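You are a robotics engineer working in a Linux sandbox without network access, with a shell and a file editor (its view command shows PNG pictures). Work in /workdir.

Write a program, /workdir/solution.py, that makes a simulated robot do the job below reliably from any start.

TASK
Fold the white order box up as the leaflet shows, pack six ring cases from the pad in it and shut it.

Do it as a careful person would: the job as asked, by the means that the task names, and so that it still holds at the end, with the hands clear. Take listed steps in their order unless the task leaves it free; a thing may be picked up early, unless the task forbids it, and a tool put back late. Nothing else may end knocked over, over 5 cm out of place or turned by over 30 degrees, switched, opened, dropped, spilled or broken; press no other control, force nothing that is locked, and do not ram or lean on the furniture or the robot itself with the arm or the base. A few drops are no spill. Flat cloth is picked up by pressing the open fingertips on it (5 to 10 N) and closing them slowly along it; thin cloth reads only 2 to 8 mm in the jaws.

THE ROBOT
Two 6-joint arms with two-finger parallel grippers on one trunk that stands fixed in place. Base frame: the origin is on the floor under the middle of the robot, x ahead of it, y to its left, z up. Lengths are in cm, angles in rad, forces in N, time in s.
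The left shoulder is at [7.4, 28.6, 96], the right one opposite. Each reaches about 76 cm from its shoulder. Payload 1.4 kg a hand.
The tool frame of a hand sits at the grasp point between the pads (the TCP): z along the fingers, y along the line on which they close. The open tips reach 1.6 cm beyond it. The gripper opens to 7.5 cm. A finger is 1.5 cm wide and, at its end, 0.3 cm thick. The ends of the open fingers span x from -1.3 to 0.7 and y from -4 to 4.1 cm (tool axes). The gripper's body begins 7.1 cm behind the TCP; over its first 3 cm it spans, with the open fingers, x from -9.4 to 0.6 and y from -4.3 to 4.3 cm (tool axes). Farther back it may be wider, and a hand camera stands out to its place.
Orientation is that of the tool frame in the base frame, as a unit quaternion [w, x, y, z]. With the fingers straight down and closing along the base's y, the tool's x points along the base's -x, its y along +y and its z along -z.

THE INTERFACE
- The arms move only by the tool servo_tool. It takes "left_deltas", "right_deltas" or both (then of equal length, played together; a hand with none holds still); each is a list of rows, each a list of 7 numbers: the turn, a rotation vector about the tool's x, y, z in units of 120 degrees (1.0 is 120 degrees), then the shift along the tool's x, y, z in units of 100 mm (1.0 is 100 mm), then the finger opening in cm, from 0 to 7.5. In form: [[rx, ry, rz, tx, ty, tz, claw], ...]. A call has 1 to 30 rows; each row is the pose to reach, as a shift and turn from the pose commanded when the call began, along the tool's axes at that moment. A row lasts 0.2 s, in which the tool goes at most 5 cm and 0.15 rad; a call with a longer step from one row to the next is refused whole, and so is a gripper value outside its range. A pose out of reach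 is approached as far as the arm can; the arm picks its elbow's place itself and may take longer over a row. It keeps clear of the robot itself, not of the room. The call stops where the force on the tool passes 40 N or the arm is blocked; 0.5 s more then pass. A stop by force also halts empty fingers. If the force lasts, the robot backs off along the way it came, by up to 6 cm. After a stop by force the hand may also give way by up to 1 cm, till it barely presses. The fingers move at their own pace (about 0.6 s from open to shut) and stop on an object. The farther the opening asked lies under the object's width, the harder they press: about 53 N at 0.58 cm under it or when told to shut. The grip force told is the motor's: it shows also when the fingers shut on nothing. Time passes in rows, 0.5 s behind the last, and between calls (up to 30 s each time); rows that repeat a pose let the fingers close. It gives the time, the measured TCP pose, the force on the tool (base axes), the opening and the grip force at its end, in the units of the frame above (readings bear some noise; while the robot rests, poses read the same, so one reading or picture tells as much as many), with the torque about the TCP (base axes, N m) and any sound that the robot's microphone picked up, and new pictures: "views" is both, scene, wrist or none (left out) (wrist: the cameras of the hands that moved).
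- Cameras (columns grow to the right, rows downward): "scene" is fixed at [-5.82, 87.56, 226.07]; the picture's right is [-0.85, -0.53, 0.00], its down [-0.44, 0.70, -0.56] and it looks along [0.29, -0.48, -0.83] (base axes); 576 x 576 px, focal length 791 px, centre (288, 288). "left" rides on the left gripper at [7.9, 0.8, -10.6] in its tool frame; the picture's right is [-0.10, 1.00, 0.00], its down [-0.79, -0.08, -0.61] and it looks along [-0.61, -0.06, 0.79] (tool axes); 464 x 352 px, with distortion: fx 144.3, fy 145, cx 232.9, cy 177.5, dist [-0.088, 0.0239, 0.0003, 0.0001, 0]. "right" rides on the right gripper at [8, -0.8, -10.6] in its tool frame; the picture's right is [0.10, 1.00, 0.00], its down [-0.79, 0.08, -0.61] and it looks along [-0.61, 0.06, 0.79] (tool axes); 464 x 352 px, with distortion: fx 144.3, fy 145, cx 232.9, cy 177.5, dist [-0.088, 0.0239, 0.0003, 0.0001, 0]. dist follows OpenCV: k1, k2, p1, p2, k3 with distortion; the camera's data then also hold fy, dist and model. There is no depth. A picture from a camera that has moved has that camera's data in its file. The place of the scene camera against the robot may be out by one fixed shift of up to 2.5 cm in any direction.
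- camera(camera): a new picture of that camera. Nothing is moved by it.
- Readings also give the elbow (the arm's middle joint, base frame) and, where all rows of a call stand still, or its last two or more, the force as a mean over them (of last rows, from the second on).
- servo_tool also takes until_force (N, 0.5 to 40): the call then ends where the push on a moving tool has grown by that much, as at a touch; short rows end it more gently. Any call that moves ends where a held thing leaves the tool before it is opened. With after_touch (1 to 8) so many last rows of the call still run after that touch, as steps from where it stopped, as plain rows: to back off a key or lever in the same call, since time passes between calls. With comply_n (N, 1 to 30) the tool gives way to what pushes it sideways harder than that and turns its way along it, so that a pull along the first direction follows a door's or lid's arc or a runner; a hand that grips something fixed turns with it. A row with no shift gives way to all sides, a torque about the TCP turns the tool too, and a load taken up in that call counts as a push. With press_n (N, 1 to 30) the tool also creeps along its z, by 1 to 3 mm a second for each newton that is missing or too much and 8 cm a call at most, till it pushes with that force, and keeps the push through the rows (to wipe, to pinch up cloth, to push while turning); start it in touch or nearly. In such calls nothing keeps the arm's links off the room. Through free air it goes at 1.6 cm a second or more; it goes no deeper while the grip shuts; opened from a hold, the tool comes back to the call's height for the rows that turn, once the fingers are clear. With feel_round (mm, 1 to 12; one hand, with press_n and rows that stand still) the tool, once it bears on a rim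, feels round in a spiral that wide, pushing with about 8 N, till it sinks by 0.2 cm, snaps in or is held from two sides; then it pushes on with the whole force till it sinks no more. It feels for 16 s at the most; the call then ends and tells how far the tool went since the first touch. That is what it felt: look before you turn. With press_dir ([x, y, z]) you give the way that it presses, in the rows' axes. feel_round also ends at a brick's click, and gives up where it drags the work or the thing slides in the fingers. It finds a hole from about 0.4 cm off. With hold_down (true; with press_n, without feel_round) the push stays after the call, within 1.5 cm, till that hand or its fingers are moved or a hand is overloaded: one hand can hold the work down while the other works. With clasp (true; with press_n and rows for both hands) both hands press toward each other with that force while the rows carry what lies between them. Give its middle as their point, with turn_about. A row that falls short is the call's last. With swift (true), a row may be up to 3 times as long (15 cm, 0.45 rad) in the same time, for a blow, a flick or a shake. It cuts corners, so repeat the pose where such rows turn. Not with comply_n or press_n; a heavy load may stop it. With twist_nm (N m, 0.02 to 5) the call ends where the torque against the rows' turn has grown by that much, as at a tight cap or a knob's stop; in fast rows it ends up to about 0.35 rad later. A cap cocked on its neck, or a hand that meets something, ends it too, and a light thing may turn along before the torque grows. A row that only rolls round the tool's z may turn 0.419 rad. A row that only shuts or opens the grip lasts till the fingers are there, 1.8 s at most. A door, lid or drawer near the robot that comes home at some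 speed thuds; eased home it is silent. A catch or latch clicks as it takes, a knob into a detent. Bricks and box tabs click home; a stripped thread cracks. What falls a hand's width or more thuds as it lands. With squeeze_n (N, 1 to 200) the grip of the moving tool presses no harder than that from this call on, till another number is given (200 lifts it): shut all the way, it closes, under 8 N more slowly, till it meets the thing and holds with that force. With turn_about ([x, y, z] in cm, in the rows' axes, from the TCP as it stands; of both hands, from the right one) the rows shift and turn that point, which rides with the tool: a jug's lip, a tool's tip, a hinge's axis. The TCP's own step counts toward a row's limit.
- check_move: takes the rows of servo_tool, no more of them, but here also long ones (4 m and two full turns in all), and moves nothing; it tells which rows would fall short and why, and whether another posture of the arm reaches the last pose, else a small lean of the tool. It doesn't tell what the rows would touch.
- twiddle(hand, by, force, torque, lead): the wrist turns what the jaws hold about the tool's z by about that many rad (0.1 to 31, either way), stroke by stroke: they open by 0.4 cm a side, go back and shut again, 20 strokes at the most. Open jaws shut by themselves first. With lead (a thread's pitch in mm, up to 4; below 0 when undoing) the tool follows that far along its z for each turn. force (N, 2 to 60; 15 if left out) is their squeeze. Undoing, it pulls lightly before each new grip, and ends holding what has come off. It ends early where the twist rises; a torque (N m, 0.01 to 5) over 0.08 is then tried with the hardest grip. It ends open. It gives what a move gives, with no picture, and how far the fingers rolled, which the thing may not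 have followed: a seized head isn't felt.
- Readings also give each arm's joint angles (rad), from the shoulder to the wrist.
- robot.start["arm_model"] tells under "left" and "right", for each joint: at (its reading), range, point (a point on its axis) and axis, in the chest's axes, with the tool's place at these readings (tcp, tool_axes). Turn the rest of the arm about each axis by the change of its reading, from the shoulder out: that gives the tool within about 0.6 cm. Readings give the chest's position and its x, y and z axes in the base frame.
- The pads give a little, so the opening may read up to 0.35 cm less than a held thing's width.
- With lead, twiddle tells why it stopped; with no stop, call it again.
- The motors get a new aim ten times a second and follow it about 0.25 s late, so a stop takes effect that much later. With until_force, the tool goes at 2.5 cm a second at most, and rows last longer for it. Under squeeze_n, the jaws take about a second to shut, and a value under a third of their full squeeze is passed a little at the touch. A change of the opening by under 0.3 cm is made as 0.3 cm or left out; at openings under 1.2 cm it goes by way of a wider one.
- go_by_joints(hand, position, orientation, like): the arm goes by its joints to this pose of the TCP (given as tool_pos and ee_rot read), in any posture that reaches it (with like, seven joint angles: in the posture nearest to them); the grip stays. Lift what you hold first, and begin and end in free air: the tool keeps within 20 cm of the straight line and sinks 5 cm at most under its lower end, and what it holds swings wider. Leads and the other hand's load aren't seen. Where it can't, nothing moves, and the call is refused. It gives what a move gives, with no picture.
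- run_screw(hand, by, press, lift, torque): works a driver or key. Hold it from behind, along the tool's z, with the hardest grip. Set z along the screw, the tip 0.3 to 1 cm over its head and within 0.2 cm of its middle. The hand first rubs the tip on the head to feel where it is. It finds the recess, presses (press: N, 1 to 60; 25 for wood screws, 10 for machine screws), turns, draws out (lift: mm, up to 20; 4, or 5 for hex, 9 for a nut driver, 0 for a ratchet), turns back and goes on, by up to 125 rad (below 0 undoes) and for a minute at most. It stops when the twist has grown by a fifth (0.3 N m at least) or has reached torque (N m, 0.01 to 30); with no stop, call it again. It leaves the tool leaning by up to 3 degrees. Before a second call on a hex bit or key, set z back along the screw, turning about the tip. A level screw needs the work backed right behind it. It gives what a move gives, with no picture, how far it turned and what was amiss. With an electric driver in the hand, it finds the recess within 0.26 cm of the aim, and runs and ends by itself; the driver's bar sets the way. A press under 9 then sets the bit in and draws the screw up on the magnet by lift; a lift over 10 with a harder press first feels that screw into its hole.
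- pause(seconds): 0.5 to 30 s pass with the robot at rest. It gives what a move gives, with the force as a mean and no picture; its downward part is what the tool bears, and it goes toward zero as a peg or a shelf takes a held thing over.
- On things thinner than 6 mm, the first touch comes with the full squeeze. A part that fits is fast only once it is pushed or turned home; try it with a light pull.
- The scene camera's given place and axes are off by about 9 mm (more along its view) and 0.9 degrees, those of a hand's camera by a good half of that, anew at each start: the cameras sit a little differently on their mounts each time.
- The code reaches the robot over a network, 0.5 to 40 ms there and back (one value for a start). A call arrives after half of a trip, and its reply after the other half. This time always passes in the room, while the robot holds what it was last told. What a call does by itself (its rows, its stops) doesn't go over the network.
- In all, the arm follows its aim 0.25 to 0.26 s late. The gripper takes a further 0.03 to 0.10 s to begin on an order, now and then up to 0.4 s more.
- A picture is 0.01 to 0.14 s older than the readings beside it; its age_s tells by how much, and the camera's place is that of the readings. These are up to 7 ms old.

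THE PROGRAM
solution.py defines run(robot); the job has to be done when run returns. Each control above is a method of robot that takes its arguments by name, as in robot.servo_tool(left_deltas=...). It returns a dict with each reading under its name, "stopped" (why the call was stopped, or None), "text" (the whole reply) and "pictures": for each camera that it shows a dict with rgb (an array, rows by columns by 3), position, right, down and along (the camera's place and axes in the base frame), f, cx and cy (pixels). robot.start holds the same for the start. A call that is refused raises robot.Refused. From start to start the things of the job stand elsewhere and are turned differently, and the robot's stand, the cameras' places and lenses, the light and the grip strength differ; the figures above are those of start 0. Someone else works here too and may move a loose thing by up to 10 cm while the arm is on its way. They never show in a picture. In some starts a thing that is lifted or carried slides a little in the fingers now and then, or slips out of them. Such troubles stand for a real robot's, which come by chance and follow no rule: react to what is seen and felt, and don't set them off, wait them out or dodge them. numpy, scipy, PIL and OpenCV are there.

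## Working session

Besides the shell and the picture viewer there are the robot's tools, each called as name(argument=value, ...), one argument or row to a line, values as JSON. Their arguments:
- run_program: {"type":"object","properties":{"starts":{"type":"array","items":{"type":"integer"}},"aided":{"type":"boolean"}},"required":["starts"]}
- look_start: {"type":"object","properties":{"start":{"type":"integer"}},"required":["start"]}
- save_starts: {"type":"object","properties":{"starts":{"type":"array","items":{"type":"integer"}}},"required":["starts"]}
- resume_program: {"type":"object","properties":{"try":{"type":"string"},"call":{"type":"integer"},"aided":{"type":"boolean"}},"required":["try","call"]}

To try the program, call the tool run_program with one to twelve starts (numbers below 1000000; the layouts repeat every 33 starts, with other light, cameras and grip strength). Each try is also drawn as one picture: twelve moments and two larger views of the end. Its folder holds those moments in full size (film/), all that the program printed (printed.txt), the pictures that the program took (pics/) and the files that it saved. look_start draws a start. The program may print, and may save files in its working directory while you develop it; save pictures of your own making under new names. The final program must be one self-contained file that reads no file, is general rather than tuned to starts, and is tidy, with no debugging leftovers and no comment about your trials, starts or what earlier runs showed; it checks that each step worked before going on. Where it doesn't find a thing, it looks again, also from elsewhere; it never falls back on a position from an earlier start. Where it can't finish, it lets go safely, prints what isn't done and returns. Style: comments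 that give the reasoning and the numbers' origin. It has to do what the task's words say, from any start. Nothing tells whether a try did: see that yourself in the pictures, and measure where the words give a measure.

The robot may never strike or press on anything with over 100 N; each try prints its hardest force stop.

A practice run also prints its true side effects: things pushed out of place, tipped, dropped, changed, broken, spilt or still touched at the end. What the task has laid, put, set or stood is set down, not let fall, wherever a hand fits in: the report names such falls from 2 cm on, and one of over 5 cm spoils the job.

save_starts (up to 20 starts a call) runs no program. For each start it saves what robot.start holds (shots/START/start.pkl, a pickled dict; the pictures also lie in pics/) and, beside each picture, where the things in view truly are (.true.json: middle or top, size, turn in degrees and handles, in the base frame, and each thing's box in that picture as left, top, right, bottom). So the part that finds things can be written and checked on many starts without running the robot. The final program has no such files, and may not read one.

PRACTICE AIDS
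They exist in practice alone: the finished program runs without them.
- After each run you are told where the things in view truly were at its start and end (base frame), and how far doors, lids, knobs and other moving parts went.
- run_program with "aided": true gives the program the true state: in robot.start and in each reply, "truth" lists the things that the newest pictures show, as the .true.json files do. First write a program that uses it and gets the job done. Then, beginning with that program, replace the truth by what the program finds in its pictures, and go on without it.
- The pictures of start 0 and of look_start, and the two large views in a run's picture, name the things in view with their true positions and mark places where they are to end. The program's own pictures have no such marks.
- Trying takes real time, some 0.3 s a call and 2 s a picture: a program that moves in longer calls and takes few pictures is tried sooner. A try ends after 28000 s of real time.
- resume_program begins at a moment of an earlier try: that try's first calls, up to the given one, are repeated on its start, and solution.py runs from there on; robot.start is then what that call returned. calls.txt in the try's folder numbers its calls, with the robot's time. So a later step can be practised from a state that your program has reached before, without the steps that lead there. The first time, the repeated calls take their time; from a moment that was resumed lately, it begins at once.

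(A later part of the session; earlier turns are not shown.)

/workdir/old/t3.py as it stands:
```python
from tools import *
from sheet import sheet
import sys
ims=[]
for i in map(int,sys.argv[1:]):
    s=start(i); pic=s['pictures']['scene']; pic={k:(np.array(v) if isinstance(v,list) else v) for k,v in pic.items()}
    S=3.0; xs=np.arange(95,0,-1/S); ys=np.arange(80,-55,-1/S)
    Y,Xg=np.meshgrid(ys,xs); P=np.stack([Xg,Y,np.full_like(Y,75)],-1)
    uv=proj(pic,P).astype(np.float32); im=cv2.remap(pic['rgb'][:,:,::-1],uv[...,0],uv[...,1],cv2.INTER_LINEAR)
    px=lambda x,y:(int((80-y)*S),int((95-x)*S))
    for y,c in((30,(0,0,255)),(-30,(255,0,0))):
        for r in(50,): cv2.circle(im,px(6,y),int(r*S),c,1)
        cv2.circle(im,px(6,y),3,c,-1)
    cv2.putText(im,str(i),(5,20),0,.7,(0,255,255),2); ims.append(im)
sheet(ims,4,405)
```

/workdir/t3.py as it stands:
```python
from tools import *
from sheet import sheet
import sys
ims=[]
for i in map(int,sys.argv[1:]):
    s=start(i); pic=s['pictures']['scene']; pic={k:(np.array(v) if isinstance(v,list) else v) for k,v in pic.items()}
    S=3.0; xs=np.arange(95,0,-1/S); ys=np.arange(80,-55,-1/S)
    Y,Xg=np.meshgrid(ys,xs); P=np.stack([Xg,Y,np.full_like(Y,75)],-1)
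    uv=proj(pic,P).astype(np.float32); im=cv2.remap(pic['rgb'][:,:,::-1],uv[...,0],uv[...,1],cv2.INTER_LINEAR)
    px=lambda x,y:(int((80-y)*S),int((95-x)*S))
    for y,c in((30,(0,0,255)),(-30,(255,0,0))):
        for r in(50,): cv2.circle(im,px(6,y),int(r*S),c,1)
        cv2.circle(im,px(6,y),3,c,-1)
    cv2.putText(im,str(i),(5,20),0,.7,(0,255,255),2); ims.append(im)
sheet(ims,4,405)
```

```bash
cd /workdir && cat xlib.py && cat old/steps.py && cat old/exp15.py && cat tools.py sheet.py
```

```text
import numpy as np, cv2, pickle, time
from scipy.spatial.transform import Rotation as Rot
np.set_printoptions(precision=2, suppress=True, linewidth=200)
def q2R(q): return Rot.from_quat([q[1],q[2],q[3],q[0]]).as_matrix()
def R2q(R):
    q=Rot.from_matrix(R).as_quat(); return [float(q[3]),float(q[0]),float(q[1]),float(q[2])]
def unit(v):
    v=np.asarray(v,float); return v/np.linalg.norm(v)
def frame(z,y=None,x=None):
    z=unit(z)
    if y is not None:
        y=np.asarray(y,float); y=unit(y-z*(y@z)); x=np.cross(y,z)
    else:
        x=np.asarray(x,float); x=unit(x-z*(x@z)); y=np.cross(z,x)
    return np.column_stack([x,y,z])
def Rz(a): return Rot.from_euler('z',a,degrees=True).as_matrix()
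def Rx(a): return Rot.from_euler('x',a,degrees=True).as_matrix()
def Ry(a): return Rot.from_euler('y',a,degrees=True).as_matrix()
DOWN=np.diag([-1.,1,-1])
class X:
    def __init__(s,robot):
        s.r=robot; s.last=robot.start
        s.cmd={h:(np.array(s.last[h+'_tool_pos']),q2R(s.last[h+'_ee_rot'])) for h in('left','right')}
        s.claw={h:min(7.5,s.last[h+'_gripper_width']) for h in('left','right')}
    def pose(s,h): return np.array(s.last[h+'_tool_pos']),q2R(s.last[h+'_ee_rot'])
    def rows(s,h,path,n=None):
        p0,R0=s.cmd[h]; out=[]
        for p,R,c in path:
            out.append(list(Rot.from_matrix(R0.T@R).as_rotvec()/np.radians(120))+list(R0.T@(p-p0)/10)+[c])
        return [[float(v) for v in r] for r in out]
    def line(s,h,p,R=None,c=None,step=3.0,ang=0.12,n=None):
        p0,R0=s.cmd[h]; R=R0 if R is None else R; c=s.claw[h] if c is None else c; p=np.asarray(p,float)
        rv=Rot.from_matrix(R0.T@R).as_rotvec()
        n=n or int(max(1,np.ceil(np.linalg.norm(p-p0)/step),np.ceil(np.linalg.norm(rv)/ang)))
        return [(p0+(p-p0)*k/n,R0@Rot.from_rotvec(rv*k/n).as_matrix(),c) for k in range(1,n+1)]
    def play(s,paths,**kw):
        n=max(len(p) for p in paths.values())
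        for h,p in paths.items():
            m=min(margin(h,a,b) for a,b,_ in p)
            if m<0: print('WARNING margin',h,m)
        for i in range(0,n,30):
            a={}
            for h,p in paths.items():
                seg=(p+[p[-1]]*(n-len(p)))[i:i+30]
                a[h+'_deltas']=s.rows(h,seg); 
                s._n=getattr(s,'_n',{}); s._n[h]=seg[-1]
            k=dict(kw)
            if i+30<n: k.pop('views',None)
            s.last=s.r.servo_tool(**a,**{u:v for u,v in k.items() if v is not None})
            for h in paths:
                s.cmd[h]=s._n[h][:2]; s.claw[h]=s._n[h][2]
            short=[l for l in s.last['text'].split('\n') if 'out of reach' in l]
            if s.last['stopped'] or short:
                print('STOP',s.last['stopped'],short)
                for h in paths: s.cmd[h]=s.pose(h)
                break
        return s.last
    def move(s,h,p,R=None,c=None,step=3.0,ang=0.12,**kw):
        return s.play({h:s.line(h,p,R,c,step,ang)},**kw)
    def show(s,h,tag=''):
        p,R=s.pose(h); pc,Rc=s.cmd[h]
        print(tag,h[0],s.last['t'],'p',p,'e',p-pc,'r',np.degrees(Rot.from_matrix(R@Rc.T).as_rotvec()).round(1),'F',s.last[h+'_ft_force'],'w',s.last[h+'_gripper_width'],'g',s.last[h+'_grasp_force'])
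QLO=np.array([-2.583,-1.536,0.035,-1.536,0.035,-2.059]); QHI=np.array([3.019,2.059,3.054,1.536,3.107,2.059])
def ik(h,p,R):
    sg=1 if h=='right' else -1
    W=p-4.4*R[:,0]-16.64*R[:,2]-np.array([6,-30*sg,96.])
    az=np.arctan2(W[1],W[0]); er=np.array([np.cos(az),np.sin(az),0]); et=np.array([-er[1],er[0],0])
    z=R[:,2]; ph=np.arctan2(z@er,z[2])%(2*np.pi)
    d=er*np.sin(ph)+np.array([0,0,1.])*np.cos(ph)
    P=W-7.4*d; r=P@er-2.0; hgt=P[2]; D=np.hypot(r,hgt); a,b=26.4,25.23
    c=(D*D-a*a-b*b)/(2*a*b)
    if abs(c)>1: return None
    e=np.arccos(c); q2=np.arctan2(r,hgt)-np.arctan2(b*np.sin(e),a+b*np.cos(e)); q4=e+0.2402; q5=ph-q2-q4
    lat=np.arcsin(np.clip(z@et,-1,1)); q6=np.pi/2+sg*lat*Q6S
    n=np.cross(d,et)
    x0=-n if n@er*0+1 else n
    x0=np.cross(et,d); y0=np.cross(z,x0)
    q7=sg*np.arctan2(R[:,0]@y0,R[:,0]@x0)
    return np.array([sg*az,q2,q4,q5,q6,q7])
Q6S=-1
def margin(h,p,R):
    q=ik(h,np.asarray(p,float),R)
    if q is None: return -1
    return min((q-QLO).min(),(QHI-q).min(),q[2]-0.45)
def tr(r,tag=''):
    T=r.get('truth',[]); s=''
    for t in T:
        n=t['name']
        if n=='white order box': s=f"box {t['centre']} yaw {t['yaw']} tilt {t['tilt']} "+s
        elif 'now' in t: s+=' %s=%.0f'%(''.join(w[0].upper()+w[1:2] for w in n.split()[3:]),t['now'])
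    print('   ',tag,s)
def tipose(tip,R,s=0,w=0,x=-0.3):
    return np.asarray(tip,float)-R@np.array([x,s*w/2,1.6])
def boxframe(r):
    b=[t for t in r['truth'] if t['name']=='white order box'][0]
    B=Rz(b['yaw']); o=np.array(b['centre'][:2]+[75.])
    return B,o
def ang(r,name):
    for t in r['truth']:
        if t['name']=='white order box '+name: return t['now']
def fk(h,q,jac=False):
    sg=1 if h=='right' else -1
    az=sg*q[0]; er=np.array([np.cos(az),np.sin(az),0]); et=np.array([-er[1],er[0],0]); ez=np.array([0,0,1.])
    dv=lambda a:er*np.sin(a)+ez*np.cos(a)
    P1=np.array([6,-30*sg,96.]); P2=P1+2*er; P3=P2+26.4*dv(q[1]); P4=P3+25.23*dv(q[1]+q[2]-.2402)
    d=dv(q[1]+q[2]+q[3]); W=P4+7.4*d; x0=np.cross(et,d); lat=(q[4]-np.pi/2)*sg*Q6S
    z=d*np.cos(lat)+et*np.sin(lat); y0=np.cross(z,x0); x=x0*np.cos(sg*q[5])+y0*np.sin(sg*q[5])
    R=np.column_stack([x,np.cross(z,x),z]); p=W+4.4*x+16.64*z
    if not jac: return p,R
    ax=[sg*ez,et,et,et,-x0*sg*Q6S,sg*z]; pt=[P1,P2,P3,P4,W,W]
    return p,R,np.array([np.r_[np.cross(a,p-o),a] for a,o in zip(ax,pt)]).T
def joints(r,h): return np.delete(np.array(r[h+'_joint angles']),2)
KQ=np.array([75,75,75,10,10,10.])
def loaded(h,p,R,F,at):
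    """command that leaves the tool at (p,R) while it pushes with F at the point 'at'"""
    q=ik(h,p,R)
    if q is None: raise ValueError('reach %s'%p)
    if not np.any(F): return p,R
    _,_,J=fk(h,q,True); F=np.asarray(F,float)
    return fk(h,q+J.T@np.r_[F,np.cross(at-p,F)]/100/KQ)
def densify(start,way):
    out=[]; p0,R0=start
    for p,R,c in way:
        rv=Rot.from_matrix(R0.T@R).as_rotvec()
        n=int(max(1,np.ceil(np.linalg.norm(p-p0)/4.5),np.ceil(np.linalg.norm(rv)/.145)))
        out+=[(p0+(p-p0)*k/n,R0@Rot.from_rotvec(rv*k/n).as_matrix(),c) for k in range(1,n+1)]; p0,R0=p,R
    return out
def run_way(x,h,way,**k): return x.play({h:densify(x.cmd[h],way)},**k)
class Crease:
    def __init__(s,x,h,B,o,at,u,L,sd=None,z0=0.3):
        s.x,s.h,s.L,s.at,s.ub,s.z0=x,h,L,np.array([*at,0.]),np.array([*u,0.]),z0; s.place(B,o)
        if sd is None:
            best=-9
            for sd in(1,-1):
                s.sd=sd; m=min(margin(h,*s.pose(-2,.3,a,7)[:2]) for a in(0,20))
                if m>best: best,b=m,sd
            sd=b
        s.sd=sd
    def place(s,B,o): s.o=o+B@s.at; s.u=B@s.ub; s.B,s.ob=B,o
    def pose(s,u,z,al,w,ref=1,F=0,on=None,c=None,H=0):
        """ref: 1 inner tip, 0 middle, -1 outer tip; al>0 leans the hand inward"""
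        a=np.radians(al); ez=np.array([0,0,1.]); cdir=s.u*np.cos(a)+ez*np.sin(a); zt=s.u*np.sin(a)-ez*np.cos(a)
        R=frame(zt,y=s.sd*cdir); mid=s.o+s.u*u+ez*z+cdir*ref*w/2
        p=mid-R@[-.3,0,1.6]; on=ref if on is None else on
        if F: p,R=loaded(s.h,p,R,-F*ez-H*s.u,mid-cdir*on*(w/2+.15))
        return p,R,w if c is None else c
    def now(s):
        r=s.x.last; p,R=s.x.pose(s.h); w=r[s.h+'_gripper_width']; cdir=s.sd*R[:,1]
        t=p+R@[-.3,0,1.6]-cdir*w/2-s.o
        return t@s.u,t[2],np.degrees(np.arcsin(cdir[2])),w
    def go(s,way,tag='',name=None,**k):
        r=run_way(s.x,s.h,way,**k)
        if 'truth' in r and tag:
            old=s.B,s.ob
            try: s.place(*boxframe(r))
            except IndexError: pass
            print(tag,'t',r['t'],'u %.2f z %.2f al %.1f w %.2f'%s.now(),'Fz',r[s.h+'_ft_force'][2],'g',r[s.h+'_grasp_force'],'ang',ang(r,s.name),'moved',(s.ob-old[1])[:2].round(1))
            s.place(*old)
        return r
def travel(x,h,p,R,c=None,**k):
    q0=ik(h,*x.cmd[h]); q1=ik(h,p,R); c=x.claw[h] if c is None else c
    if q0 is None: q0=joints(x.last,h)
    n=int(np.ceil(max(abs(q1-q0)@[.5,.5,.4,.2,.1,0]/.045,(abs(q1-q0)[[0,4,5]].sum()+abs((q1-q0)[1:4].sum()))/.14,1)))
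    return run_way(x,h,[(*fk(h,q0+(q1-q0)*i/n),c) for i in range(1,n+1)],**k)
import builtins
_LOG=open('log.txt','w',buffering=1)
def print(*a,**k): builtins.print(*a,file=_LOG,**k)
def edge_geo(L,d,th):
    return np.array([d+.3+L*np.cos(th)+.15*np.sin(th),L*np.sin(th)-.15*np.cos(th)-.15])
def follow(L,d,th0,a0,al):
    f=lambda a:np.array([-np.sin(np.radians(a)),np.cos(np.radians(a))]); c=lambda a:np.array([np.cos(np.radians(a)),np.sin(np.radians(a))])
    hh=edge_geo(L,d,th0)@f(a0)
    for t in np.radians(np.arange(0,120,.5)):
        if edge_geo(L,d,t)@f(al)>=hh: break
    return edge_geo(L,d,t)@c(al)-edge_geo(L,d,th0)@c(a0)
def setdown(C,F,d,a0=-6):
    P=C.pose; um=3.75-d
    C.go([P(um,1.5,a0,7.5,0)]*2+[P(um,.8,a0,7.5,0),P(um,.2,a0,7.5,0)]+[P(um,.15,a0,7.5,0,F=f*F) for f in(.35,.7,1)],'')
def lift(C,F=18,amax=28,dd=.1,trace=False):
    x=C.x; P=C.pose; h=C.h; L=C.L
    C.place(*boxframe(x.last)); th=np.radians(C.angle())
    w=L*np.cos(th)+dd; um=L*np.cos(th)-w/2; a0=-5
    C.go([P(um,1.5,a0,7.5,0)]*2+[P(um,.8,a0,7.5,0),P(um,.2,a0,7.5,0)]+[P(um,.15,a0,7.5,0,F=f*F) for f in(.35,.7,1)]+[P(um,.15,a0,w,0,F=F)]*2,'close')
    u,z,al,w0=C.now()
    A=list(np.arange(1,amax,7))+[amax]
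    if trace:
        for a in A: C.go([P(u,.3+.3*np.sin(np.radians(a)),a,w,F=F)],'pivot')
    else: C.go([P(u,.3+.3*np.sin(np.radians(a)),a,w,F=F) for a in A+[amax]*4],'pivot')
    u,_,_,w=C.now()
    C.go([P(u,.4,amax,w+1,F=F/2),P(u,.4,amax-7,7.5,F=F/2),P(u,.4,amax/2,7.5,F=5),P(u,1.5,0,7.5)],'open')
def erect(C,F=5):
    x=C.x; P=C.pose; L=C.L; C.place(*boxframe(x.last)); th=np.radians(C.angle())
    hh=L*np.sin(th); d=min(2.4,6.7-L*np.cos(th))
    setdown(C,10,d)
    way=[P(L*np.cos(th)-v,.3,-2.3,v,F=10,on=.3) for v in(6,5)]
    for w in(4.4,3.8,3.2,2.6,2.1,1.7,1.3,.9,.6,.3):
        t=max(th,np.arctan2(hh+.3,w-.3))
        way.append(P(L*np.cos(t)+.15,max(0,L*np.sin(t)-hh),0,w,-1,F=F,on=1))
    way+=[P(0,L-hh+.6,0,0,0)]*3+[P(0,L-hh,0,0,0)]
    r=C.go(way,'erect')
    if r['stopped']: C.go(way[-6:],'erect')
    C.r=L-hh
    return C.angle()>70
def tilt(C,al,hold=8):
    P=C.pose; r=C.r
    C.go([P(-r*np.sin(np.radians(a)),r*np.cos(np.radians(a)),a,0,0,F=3) for a in list(np.linspace(0,al,5)[1:])+[al]*hold],'tilt')
def release(C,al=0):
    P=C.pose; r=C.r
    C.go([P(0,r,0,0,0)]*2+[P(.5,r,0,3,0),P(1,r,0,6,0)]+[P(1,r,0,7.5,0)]*2+[P(1,r+4,0,7.5,0)],'release')
def carry(C,B,o,n=14):
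    B0,o0=C.B,C.ob; rv=Rot.from_matrix(B0.T@B).as_rotvec(); way=[]
    for k in np.r_[np.linspace(0,1,n+1)[1:],1,1]:
        C.place(B0@Rot.from_rotvec(rv*k).as_matrix(),o0+(o-o0)*k); way.append(C.pose(0,C.r,0,0,0))
    C.go(way,'carry')
def crease(x,h,name,at,u,L,**k):
    C=Crease(x,h,*boxframe(x.last),at,u,L,**k); C.name=name; C.angle=lambda:ang(x.last,name); return C
def vgap(L,d,th,al):
    th,al=np.radians([th,al]); c=np.array([np.cos(al),np.sin(al)]); n=np.array([np.sin(th),-np.cos(th)])
    root=np.array([d,-.15])+.15*n
    if th<np.pi/2+al: return (root+L*np.array([np.cos(th),np.sin(th)]))@c
    return root@n/(c@n)
def vee(C,d,al=33,top=165,F=12,trace=False,hold=5):
    x=C.x; P=C.pose; L=C.L; C.place(*boxframe(x.last)); th0=C.angle()
    d=min(d,6.9-L*np.cos(np.radians(th0)))
    way=[P(-d,6,0,7.5),P(-d,3,0,7.5),P(-d,1.5,0,7.5),P(-d,.9,0,7.5),P(-d,.3,0,7.5)]+[P(-d,.3,0,7.5,F=f*F) for f in(.5,1)]
    C.go(way,'down'); way=[]
    for th in np.r_[np.arange(th0,top,9),[top]*hold]:
        a=al*np.clip((th-th0+4)/(100-th0),0,1); way.append(P(-d,.3,a,vgap(L,d,th,a),F=F))
    if trace:
        for i in range(0,len(way),2): C.go(way[i:i+2],'vee',views='wrist' if i>len(way)-3 else None)
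    else: C.go(way,'vee')
    C.go([P(-d,.3,al,w,F=F) for w in(3,4.5,6,7.5)]+[P(-d,.3,al/2,7.5,F=F/2),P(-d,1,al/4,7.5),P(-d+1,4,0,7.5),P(-d+1,7,0,7.5)],'open')
S=lambda a:np.sin(np.radians(a)); K=lambda a:np.cos(np.radians(a))
def press_over(C,top=160,al=38):
    P=C.pose; r=C.r; C.place(*boxframe(C.x.last))
    tip=lambda th,al,w,F:P(r*K(th)+.15*S(th),.15+r*S(th)-.15*K(th),al,w,-1,F=F)
    way=[P(-r*S(b),r*K(b),b,0,0,F=3) for b in np.linspace(0,al,6)[1:]]+[tip(90+al,al,0,8)]*3
    C.go(way,'tilt')
    way=[tip(90+al,al,w,8) for w in(.6,.6,1.3,1.3,2,2,2.7,2.7)]
    way+=[tip(90+al+(top-90-al)*k,al+(4-al)*k,2.7,6) for k in np.linspace(0,1,9)[1:]]+[tip(top,4,2.7,6)]*5
    C.go(way,'over')
    C.go([tip(th,0,2.7,0) for th in(145,130,115)]+[P(0,r+1,0,2.7,-1),P(.5,8,0,2.7,-1)],'up')
def fold(x,h,name,at,u,L,top=160,to=None):
    C=crease(x,h,name,at,u,L); print(name,C.sd)
    travel(x,h,*C.pose(-1.8,10,0,7.5),views='both')
    for i in range(3):
        lift(C,dd=.1-.2*i)
        if erect(C): break
        C.go([C.pose(2,4,0,7.5,0)]*2,'fail')
    if to:
        C.place(*boxframe(x.last)); carry(C,*to)
    press_over(C,top)
def ear(x,h,sx,sy,top=150):
    name=('left','right')[sx>0]+(' front ear',' back ear')[sy>0]
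    B,o=boxframe(x.last); L=6.18 if sy<0 else 5.53; r=3.8; H=np.array([sx*10.15,sy*7.82,0]); best=-9
    def pose(th,z,w,sd,F=0):
        e=np.array([-sx*S(th),sy*K(th),0]); R=frame([0,0,-1],x=B@e*sd); tip=o+B@(H+r*e)+[0,0,z]; p=tip-R@[-.3,0,1.6]
        return (*(loaded(h,p,R,[0,0,-F],tip) if F else (p,R)),w)
    def score(sd):
        q=[ik(h,*pose(t,3,0,sd)[:2]) for t in range(0,top+1,10)]
        return -1 if any(v is None for v in q) else min(min((v-QLO).min(),(QHI-v).min()) for v in q)
    sd=max((1,-1),key=score); print(name,sd,score(sd))
    travel(x,h,*pose(0,9,4,sd),views='both')
    B,o=boxframe(x.last)
    r_=run_way(x,h,[pose(0,z,4,sd) for z in(7,5,3.5,2.8,2.8)]+[pose(0,2.8,w,sd) for w in(2.5,1.2,0,0,0)]); x.show(h,'clamp'); tr(r_)
    r_=run_way(x,h,[pose(t,2.8,0,sd,3) for t in list(np.linspace(0,top,20))+[top]*5]); x.show(h,'roll'); tr(r_)
    r_=run_way(x,h,[pose(t,2.8,0,sd) for t in np.linspace(top,90,9)]+[pose(90,2.8,2,sd)]*2+[pose(90,z,2,sd) for z in(5,9)]); tr(r_)
def lift(C,F=16,amax=28,a0=-3,bias=.5):
    x=C.x; P=C.pose; h=C.h; L=C.L
    C.place(*boxframe(x.last)); th=np.radians(C.angle())
    w=L*np.cos(th)+.15; um=L*np.cos(th)-w/2-bias
    C.go([P(um,1.5,a0,7.5,0)]*2+[P(um,.8,a0,7.5,0),P(um,.2,a0,7.5,0)]+[P(um,.15,a0,7.5,0,F=f*F) for f in(.35,.7,1)]+[P(um,.15,a0,w+.35,0,F=F)]*2,'close')
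    u,z,al,w0=C.now()
    A=list(np.arange(0,amax,7))+[amax]
    C.go([P(u,.3+.3*S(a),a,w,F=F) for a in A+[amax]*4],'pivot')
    u,_,_,w=C.now()
    C.go([P(u,.4,amax,w+1,F=F/2),P(u,.4,amax-7,7.5,F=F/2),P(u,.4,amax/2,7.5,F=5),P(u,1.5,0,7.5)],'open')
def overbend(C,top=170,al=40,av=30,F=13):
    P=C.pose; r=C.r; L=C.L; h=C.h; C.place(*boxframe(C.x.last))
    lean=lambda b:P(-r*S(b),r*K(b),b,0,0,F=4*S(b)/S(40))
    while margin(h,*lean(al)[:2])<.03: al-=2
    C.go([lean(b) for b in list(np.linspace(0,al,6)[1:])+[al]*4],'tilt')
    d=min(L+.2,5.)
    way=[lean(b) for b in np.linspace(al,0,6)[1:]]+[P(.5,r,0,3,0),P(0,r-.5,0,5,0),P(3.75-d,r-1,0,7.5,0)]
    way+=[P(-d,1.5,0,7.5),P(-d,.9,0,7.5),P(-d,.3,0,7.5)]+[P(-d,.3,0,7.5,F=f*F) for f in(.5,1)]
    C.go(way,'down'); way=[]
    for th in np.r_[np.arange(72,top,7),[top]*5]:
        a=av*np.clip((th-72)/(112-72),0,1); way.append(P(-d,.3,a,vgap(L,d,th,a),F=F))
    C.go(way,'vee')
    C.go([P(-d,.3,av,w,F=F) for w in(3,4.5,6)]+[P(-d,.3,av*.7,7,F=F/2),P(-d,.5,av*.4,7.5,F=F/4),P(-d,1.5,av/8,7.5),P(-d+1,4,0,7.5),P(-d+1,8,0,7.5)],'open')
def fold(x,h,name,at,u,L,top=170,to=None):
    C=crease(x,h,name,at,u,L); print(name,C.sd)
    travel(x,h,*C.pose(-1.8,10,0,7.5),views='both')
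    for i in range(3):
        lift(C)
        if erect(C): break
        C.go([C.pose(2,4,0,7.5,0)]*2,'fail')
    if to:
        C.place(*boxframe(x.last)); carry(C,*to)
    overbend(C,top)
def lift(C,F=16,amax=28,a0=-3,bias=.4):
    x=C.x; P=C.pose; h=C.h; L=C.L
    C.place(*boxframe(x.last)); th=np.radians(C.angle())
    w=L*np.cos(th)+.6; um=L*np.cos(th)-w/2-bias
    C.go([P(um,1.5,a0,7.5,0)]*2+[P(um,.8,a0,7.5,0),P(um,.2,a0,7.5,0)]+[P(um,.15,a0,7.5,0,F=f*F) for f in(.35,.7,1)]+[P(um,.15,a0,w,0,F=F)]*2,'close')
    u,z,al,w0=C.now(); way=[]
    for a,dw in((0,0),(4,0),(8,.31),(12,.31),(16,.31),(20,.62),(24,.62),(28,.62),(28,.62),(28,.62),(28,.62)):
        way.append(P(u+dw,.3+.3*S(a),a,w-dw,F=F,H=2))
    C.go(way,'pivot')
    u,_,_,w=C.now()
    C.go([P(u,.4,amax,w+1,F=F/2),P(u,.4,amax-7,7.5,F=F/2),P(u,.4,amax/2,7.5,F=5),P(u,1.5,0,7.5)],'open')
def lift(C,F=16,amax=30,a0=-2.5,a=.4,sq=.5):
    x=C.x; P=C.pose; h=C.h; L=C.L
    C.place(*boxframe(x.last)); th=C.angle(); e=L*K(th); w=e-a; ap=-8
    O=lambda u,z,al,w,F=0,on=-1,H=0:P(u,z,al,w,-1,F=F,on=on,H=H)
    way=[O(e+1.2,z,ap,w) for z in(3,1.5,1.5,.8,.2)]+[O(e+1.2,0,ap,w,3)]+[O(e+u,0,ap,w,3,H=1) for u in(.4,-.4,-.8,-.8)]
    C.go(way,'edge'); u,z,al,w0=C.now(); e=u+w0*K(al)
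    way=[O(e,0,al,w,f*F,on,H=1) for al,f,on in((-6,.4,-.5),(-4,.7,0),(a0,1,.3))]+[O(e,0,a0,w-sq,F,.3,H=1)]*2
    C.go(way,'close'); u,z,al,w0=C.now(); a=L*K(th)-w0; u-=a
    C.go([P(u+a*K(t)-.15*S(t),.15+a*S(t)+.15*K(t),t-3,w-sq,F=F) for t in list(np.arange(3,amax+3,5))+[amax+3]*6],'pivot')
    C.go([P(u+a*K(amax),.3+a*S(amax),amax,w+.6,F=F/3),P(u,.8,amax-7,6,F=2),P(u-1,.8,amax/2,7.5),P(u-1.5,1.5,0,7.5)],'open')
def lift(C,F=16,amax=30,a0=-2.5,a=.2,sq=.5,dal=3,st=7):
    x=C.x; P=C.pose; h=C.h; L=C.L
    C.place(*boxframe(x.last)); th=C.angle(); e=L*K(th); w=e-a; ap=-9
    O=lambda u,z,al,w,F=0,on=-1,H=0:P(u,z,al,w,-1,F=F,on=on,H=H)
    way=[O(e+1.2,z,ap,w) for z in(3,1.5,1.5,.8,.2)]+[O(e+1.2,0,ap,w,2.5)]+[O(e+u,0,ap,w,2.5,H=3) for u in(.4,-.4,-.6,-.6)]
    C.go(way,'edge'); u,z,al,w0=C.now(); e=u+w0*K(al)
    way=[O(e,0,al,w,f*F,on,H=1.5) for al,f,on in((-6.5,.4,-.5),(-4,.7,0),(a0,1,.3))]+[O(e,0,a0,w-sq,F,.3,H=1)]*2
    C.go(way,'close'); u,z,al,w0=C.now(); a=L*K(th)-w0; u-=a
    C.go([P(u+a*K(t)-.15*S(t),.15+a*S(t)+.15*K(t),t-dal,w-sq,F=F) for t in list(np.arange(dal,amax+dal,st))+[amax+dal]*6],'pivot')
    C.go([P(u+a*K(amax),.3+a*S(amax),amax,w+.6,F=F/3),P(u,.8,amax-7,6,F=2),P(u-1,.8,amax/2,7.5),P(u-1.5,1.5,0,7.5),P(u-1.5,4,0,7.5)],'open')
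def lift6(C,F=16,amax=9,da=0,a=.5,off=.9,w1=1.2,H=0,dal=None,st=7):
    x=C.x; P=C.pose; h=C.h; L=C.L
    C.place(*boxframe(x.last)); th=C.angle(); e=L*K(th); w=min(7.5,e+w1); hh=.3+L*S(th)*0
    A=lambda w:-np.degrees(np.arcsin(hh/w))+da
    O=lambda z,w,F=0,u=0:P(e+off+u,z,A(w),w,-1,F=F,on=0,H=H if F else 0)
    way=[O(z,w) for z in(2.5,1.5,1.5,.7,.1)]+[O(0,w,f*F) for f in(.35,.7,1,1)]
    C.go(way,'')
    w2=e-a
    r=C.go([O(0,w2,F,-(w-w2)/2)]*3,''); g=r[h+'_grasp_force']
    C.place(*boxframe(x.last))
    u,z,al,w0=C.now(); a=e-w0; u-=a; dal=-al
    r=C.go([P(u+a*K(t)-.15*S(t),.15+a*S(t)+.15*K(t),t-dal,w2,F=F) for t in list(np.arange(dal,amax,st))+[amax]*6],'')
    print('RES',C.name,'F',F,'da',da,'a',round(e-w2,1),'off',off,'H',H,'g',g,r[h+'_grasp_force'],'ang',th,C.angle())
    C.go([P(u+a*K(amax),.3+a*S(amax),amax-dal,min(7.5,w2+1),F=F/3),P(u-.3,1,0,7.5),P(u-.5,2,0,7.5)],'')
def run(robot):
    x=X(robot); h='left'
    x.last=robot.camera(camera='scene'); x.last={**robot.start,**x.last}
    for name,at,u,L in(('left front ear',(-12.3,-7.82),(0,-1),6.18),('left back ear',(-12.3,7.82),(0,1),5.53)):
        C=crease(x,h,name,at,u,L); print(name,C.sd,margin(h,*C.pose(0,.3,30,4)[:2]))
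        if min(margin(h,*C.pose(0,.3,a,4)[:2]) for a in(-9,30))<0.02: continue
        travel(x,h,*C.pose(0,10,0,7.5),views='both')
        for k in({},{'da':-2},{'da':2},{'F':10,'H':2},{'H':2,'da':1,'F':6},{'H':2,'da':3},{'H':2,'da':1,'amax':30}):
            lift6(C,**k)
        C.go([C.pose(0,10,0,7.5)],'end',views='wrist')
import json,pickle,numpy as np,cv2
np.set_printoptions(precision=2, suppress=True, linewidth=200)
def truth(i):
    T=[]
    for c in ['scene','left','right']:
        for t in json.load(open(f'/workdir/shots/{i}/pics/000_{c}.true.json'))['things']:
            if not any(u['name']==t['name'] and u.get('centre')==t.get('centre') for u in T): T.append(t)
    return T
def start(i): return pickle.load(open(f'/workdir/shots/{i}/start.pkl','rb'))
def loadpic(path):
    d=json.load(open(path.replace('.png','.json')))
    d={k:(np.array(v) if isinstance(v,list) else v) for k,v in d.items()}
    d['rgb']=cv2.imread(path)[:,:,::-1].copy(); return d
def proj(pic,P):
    R=np.array([pic['right'],pic['down'],pic['along']]); q=(P-pic['position'])@R.T
    x=q[...,0]/q[...,2]; y=q[...,1]/q[...,2]
    if 'dist' in pic:
        k1,k2,p1,p2,k3=pic['dist']; r2=x*x+y*y; s=1+k1*r2+k2*r2**2+k3*r2**3
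        x,y=x*s+2*p1*x*y+p2*(r2+2*x*x), y*s+p1*(r2+2*y*y)+2*p2*x*y
    return np.stack([pic['f']*x+pic['cx'],pic.get('fy',pic['f'])*y+pic['cy']],-1)
import sys,cv2,numpy as np,glob,os
def sheet(files,cols=3,w=640,out='/workdir/tmp/a.png',crop=None):
    ims=[]
    for f in files:
        im=cv2.imread(f) if isinstance(f,str) else f
        if crop: im=im[crop[1]:crop[3],crop[0]:crop[2]]
        im=cv2.resize(im,(w,int(im.shape[0]*w/im.shape[1])),interpolation=cv2.INTER_CUBIC if w>im.shape[1] else cv2.INTER_AREA)
        if isinstance(f,str): cv2.putText(im,os.path.basename(f)[:-4],(3,14),0,.5,(0,255,255),1)
        ims.append(im)
    rows=[]
    for i in range(0,len(ims),cols):
        r=ims[i:i+cols]; h=max(x.shape[0] for x in r)
        r=[np.pad(x,((0,h-x.shape[0]),(0,0),(0,0))) for x in r]+[np.zeros((h,w,3),np.uint8)]*(cols-len(r))
        rows.append(np.hstack(r))
    cv2.imwrite(out,np.vstack(rows))
if __name__=='__main__':
    run=sorted(glob.glob(f'/workdir/runs/{sys.argv[1]}*'))[-1]
    cols,w=int(sys.argv[2]),int(sys.argv[3]); a=sys.argv[4:]; crop=None
    if a[0].startswith('c='): crop=[int(v) for v in a[0][2:].split(',')]; a=a[1:]
    fs=[]
    for p in a: fs+=sorted(glob.glob(f'{run}/pics/{p}*.png'))
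    sheet(fs,cols,w,crop=crop)
```

View /workdir/start0/pics/000_scene.png

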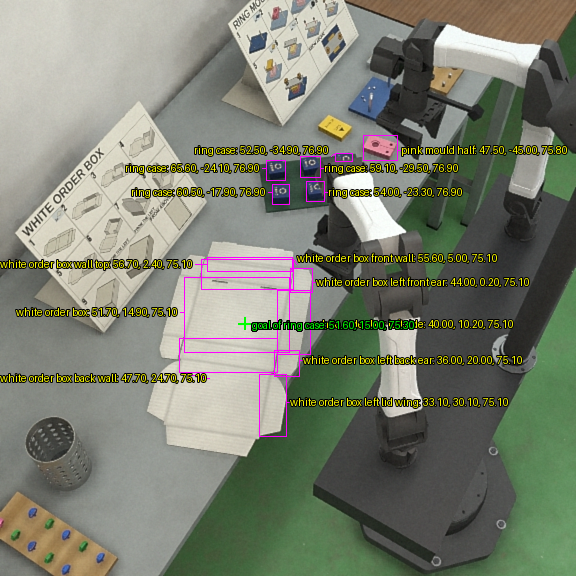

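```bash
cd /workdir && ls old; tail -40 solution.py; cat runs/040_start0/calls.txt | head -40; python3 t3.py 0 6 13 23 11 29 2>&1 | tail -3; ls tmp | head -30
```

```text
exp1.py
exp10.py
exp11.py
exp12.py
exp13.py
exp14.py
exp15.py
exp16.py
exp2.py
exp3.py
exp4.py
exp5.py
exp6.py
exp7.py
exp8.py
exp9.py
steps.py
t1.py
t2.py
t3.py
t4.py
t5.py
t6.py
t7.py
t8.py
t9.py
        way.append(P(u+dw,.3+.3*S(a),a,w-dw,F=F,H=2))
    C.go(way,'pivot')
    u,_,_,w=C.now()
    C.go([P(u,.4,amax,w+1,F=F/2),P(u,.4,amax-7,7.5,F=F/2),P(u,.4,amax/2,7.5,F=5),P(u,1.5,0,7.5)],'open')
def lift(C,F=16,amax=30,a0=-2.5,a=.4,sq=.5):
    x=C.x; P=C.pose; h=C.h; L=C.L
    C.place(*boxframe(x.last)); th=C.angle(); e=L*K(th); w=e-a; ap=-8
    O=lambda u,z,al,w,F=0,on=-1,H=0:P(u,z,al,w,-1,F=F,on=on,H=H)
    way=[O(e+1.2,z,ap,w) for z in(3,1.5,1.5,.8,.2)]+[O(e+1.2,0,ap,w,3)]+[O(e+u,0,ap,w,3,H=1) for u in(.4,-.4,-.8,-.8)]
    C.go(way,'edge'); u,z,al,w0=C.now(); e=u+w0*K(al)
    way=[O(e,0,al,w,f*F,on,H=1) for al,f,on in((-6,.4,-.5),(-4,.7,0),(a0,1,.3))]+[O(e,0,a0,w-sq,F,.3,H=1)]*2
    C.go(way,'close'); u,z,al,w0=C.now(); a=L*K(th)-w0; u-=a
    C.go([P(u+a*K(t)-.15*S(t),.15+a*S(t)+.15*K(t),t-3,w-sq,F=F) for t in list(np.arange(3,amax+3,5))+[amax+3]*6],'pivot')
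    C.go([P(u+a*K(amax),.3+a*S(amax),amax,w+.6,F=F/3),P(u,.8,amax-7,6,F=2),P(u-1,.8,amax/2,7.5),P(u-1.5,1.5,0,7.5)],'open')
def lift(C,F=16,amax=30,a0=-2.5,a=.2,sq=.5,dal=3,st=7):
    x=C.x; P=C.pose; h=C.h; L=C.L
    C.place(*boxframe(x.last)); th=C.angle(); e=L*K(th); w=e-a; ap=-9
    O=lambda u,z,al,w,F=0,on=-1,H=0:P(u,z,al,w,-1,F=F,on=on,H=H)
    way=[O(e+1.2,z,ap,w) for z in(3,1.5,1.5,.8,.2)]+[O(e+1.2,0,ap,w,2.5)]+[O(e+u,0,ap,w,2.5,H=3) for u in(.4,-.4,-.6,-.6)]
    C.go(way,'edge'); u,z,al,w0=C.now(); e=u+w0*K(al)
    way=[O(e,0,al,w,f*F,on,H=1.5) for al,f,on in((-6.5,.4,-.5),(-4,.7,0),(a0,1,.3))]+[O(e,0,a0,w-sq,F,.3,H=1)]*2
    C.go(way,'close'); u,z,al,w0=C.now(); a=L*K(th)-w0; u-=a
    C.go([P(u+a*K(t)-.15*S(t),.15+a*S(t)+.15*K(t),t-dal,w-sq,F=F) for t in list(np.arange(dal,amax+dal,st))+[amax+dal]*6],'pivot')
    C.go([P(u+a*K(amax),.3+a*S(amax),amax,w+.6,F=F/3),P(u,.8,amax-7,6,F=2),P(u-1,.8,amax/2,7.5),P(u-1.5,1.5,0,7.5),P(u-1.5,4,0,7.5)],'open')
def run(robot):
    x=X(robot); B,o=boxframe(robot.start); rng=np.random.default_rng(1); data=[]
    for h in('left','right'):
        n=0
        for it in range(400):
            if h=='left': p=o+B@[rng.uniform(-16,8),rng.uniform(-10,15),rng.uniform(6,20)]; yaw=rng.uniform(-100,100)
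            else: p=np.array([rng.uniform(30,45),rng.uniform(-15,5),rng.uniform(86,98)]); yaw=rng.uniform(10,130)
            R=Rot.from_rotvec(np.radians([*rng.uniform(-25,25,2),0])).as_matrix()@Rz(yaw)@DOWN
            if margin(h,p,R)<.15 or p[0]<32: continue
            cam=p+R@[8,0,-10.6]; d=R@[-.61,0,.79]; hit=B.T@(cam+d*(75-cam[2])/d[2]-o)
            if d[2]>-.4 or abs(hit[0])>12 or not -14<hit[1]<22: continue
            r=travel(x,h,p,R,[7.5,4,0][n%3],views='wrist')
            data.append((h,{k:v for k,v in r.items() if k!='text'})); n+=1
            if n==(14 if h=='left' else 10): break
        travel(x,h,np.array([25,42 if h=='left' else -30,100.]),DOWN)
    pickle.dump(data,open('data.pkl','wb'))
1 4.4 s servo_tool
2 7.7 s servo_tool
3 10.6 s servo_tool
4 12.9 s servo_tool
5 15.5 s servo_tool
6 19.0 s servo_tool
7 21.6 s servo_tool
8 24.5 s servo_tool
9 26.8 s servo_tool
10 30.0 s servo_tool
11 33.6 s servo_tool
12 37.9 s servo_tool
13 41.6 s servo_tool
14 44.4 s servo_tool
15 48.3 s servo_tool
16 52.8 s servo_tool
17 55.5 s servo_tool
18 61.3 s servo_tool
19 65.2 s servo_tool
20 67.8 s servo_tool
21 70.1 s servo_tool
22 72.6 s servo_tool
23 77.8 s servo_tool
24 82.5 s servo_tool
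25 84.4 s servo_tool
26 89.3 s servo_tool
a.png
b.png
cal.pkl
tpl.npy
```

```bash
cd /workdir && cat t3.py; python3 t3.py 0 6 13 23 11 29 14 17 19
```

```text
from tools import *
from sheet import sheet
import sys
ims=[]
for i in map(int,sys.argv[1:]):
    s=start(i); pic=s['pictures']['scene']; pic={k:(np.array(v) if isinstance(v,list) else v) for k,v in pic.items()}
    S=3.0; xs=np.arange(95,0,-1/S); ys=np.arange(80,-55,-1/S)
    Y,Xg=np.meshgrid(ys,xs); P=np.stack([Xg,Y,np.full_like(Y,75)],-1)
    uv=proj(pic,P).astype(np.float32); im=cv2.remap(pic['rgb'][:,:,::-1],uv[...,0],uv[...,1],cv2.INTER_LINEAR)
    px=lambda x,y:(int((80-y)*S),int((95-x)*S))
    for y,c in((30,(0,0,255)),(-30,(255,0,0))):
        for r in(50,): cv2.circle(im,px(6,y),int(r*S),c,1)
        cv2.circle(im,px(6,y),3,c,-1)
    cv2.putText(im,str(i),(5,20),0,.7,(0,255,255),2); ims.append(im)
sheet(ims,4,405)
```

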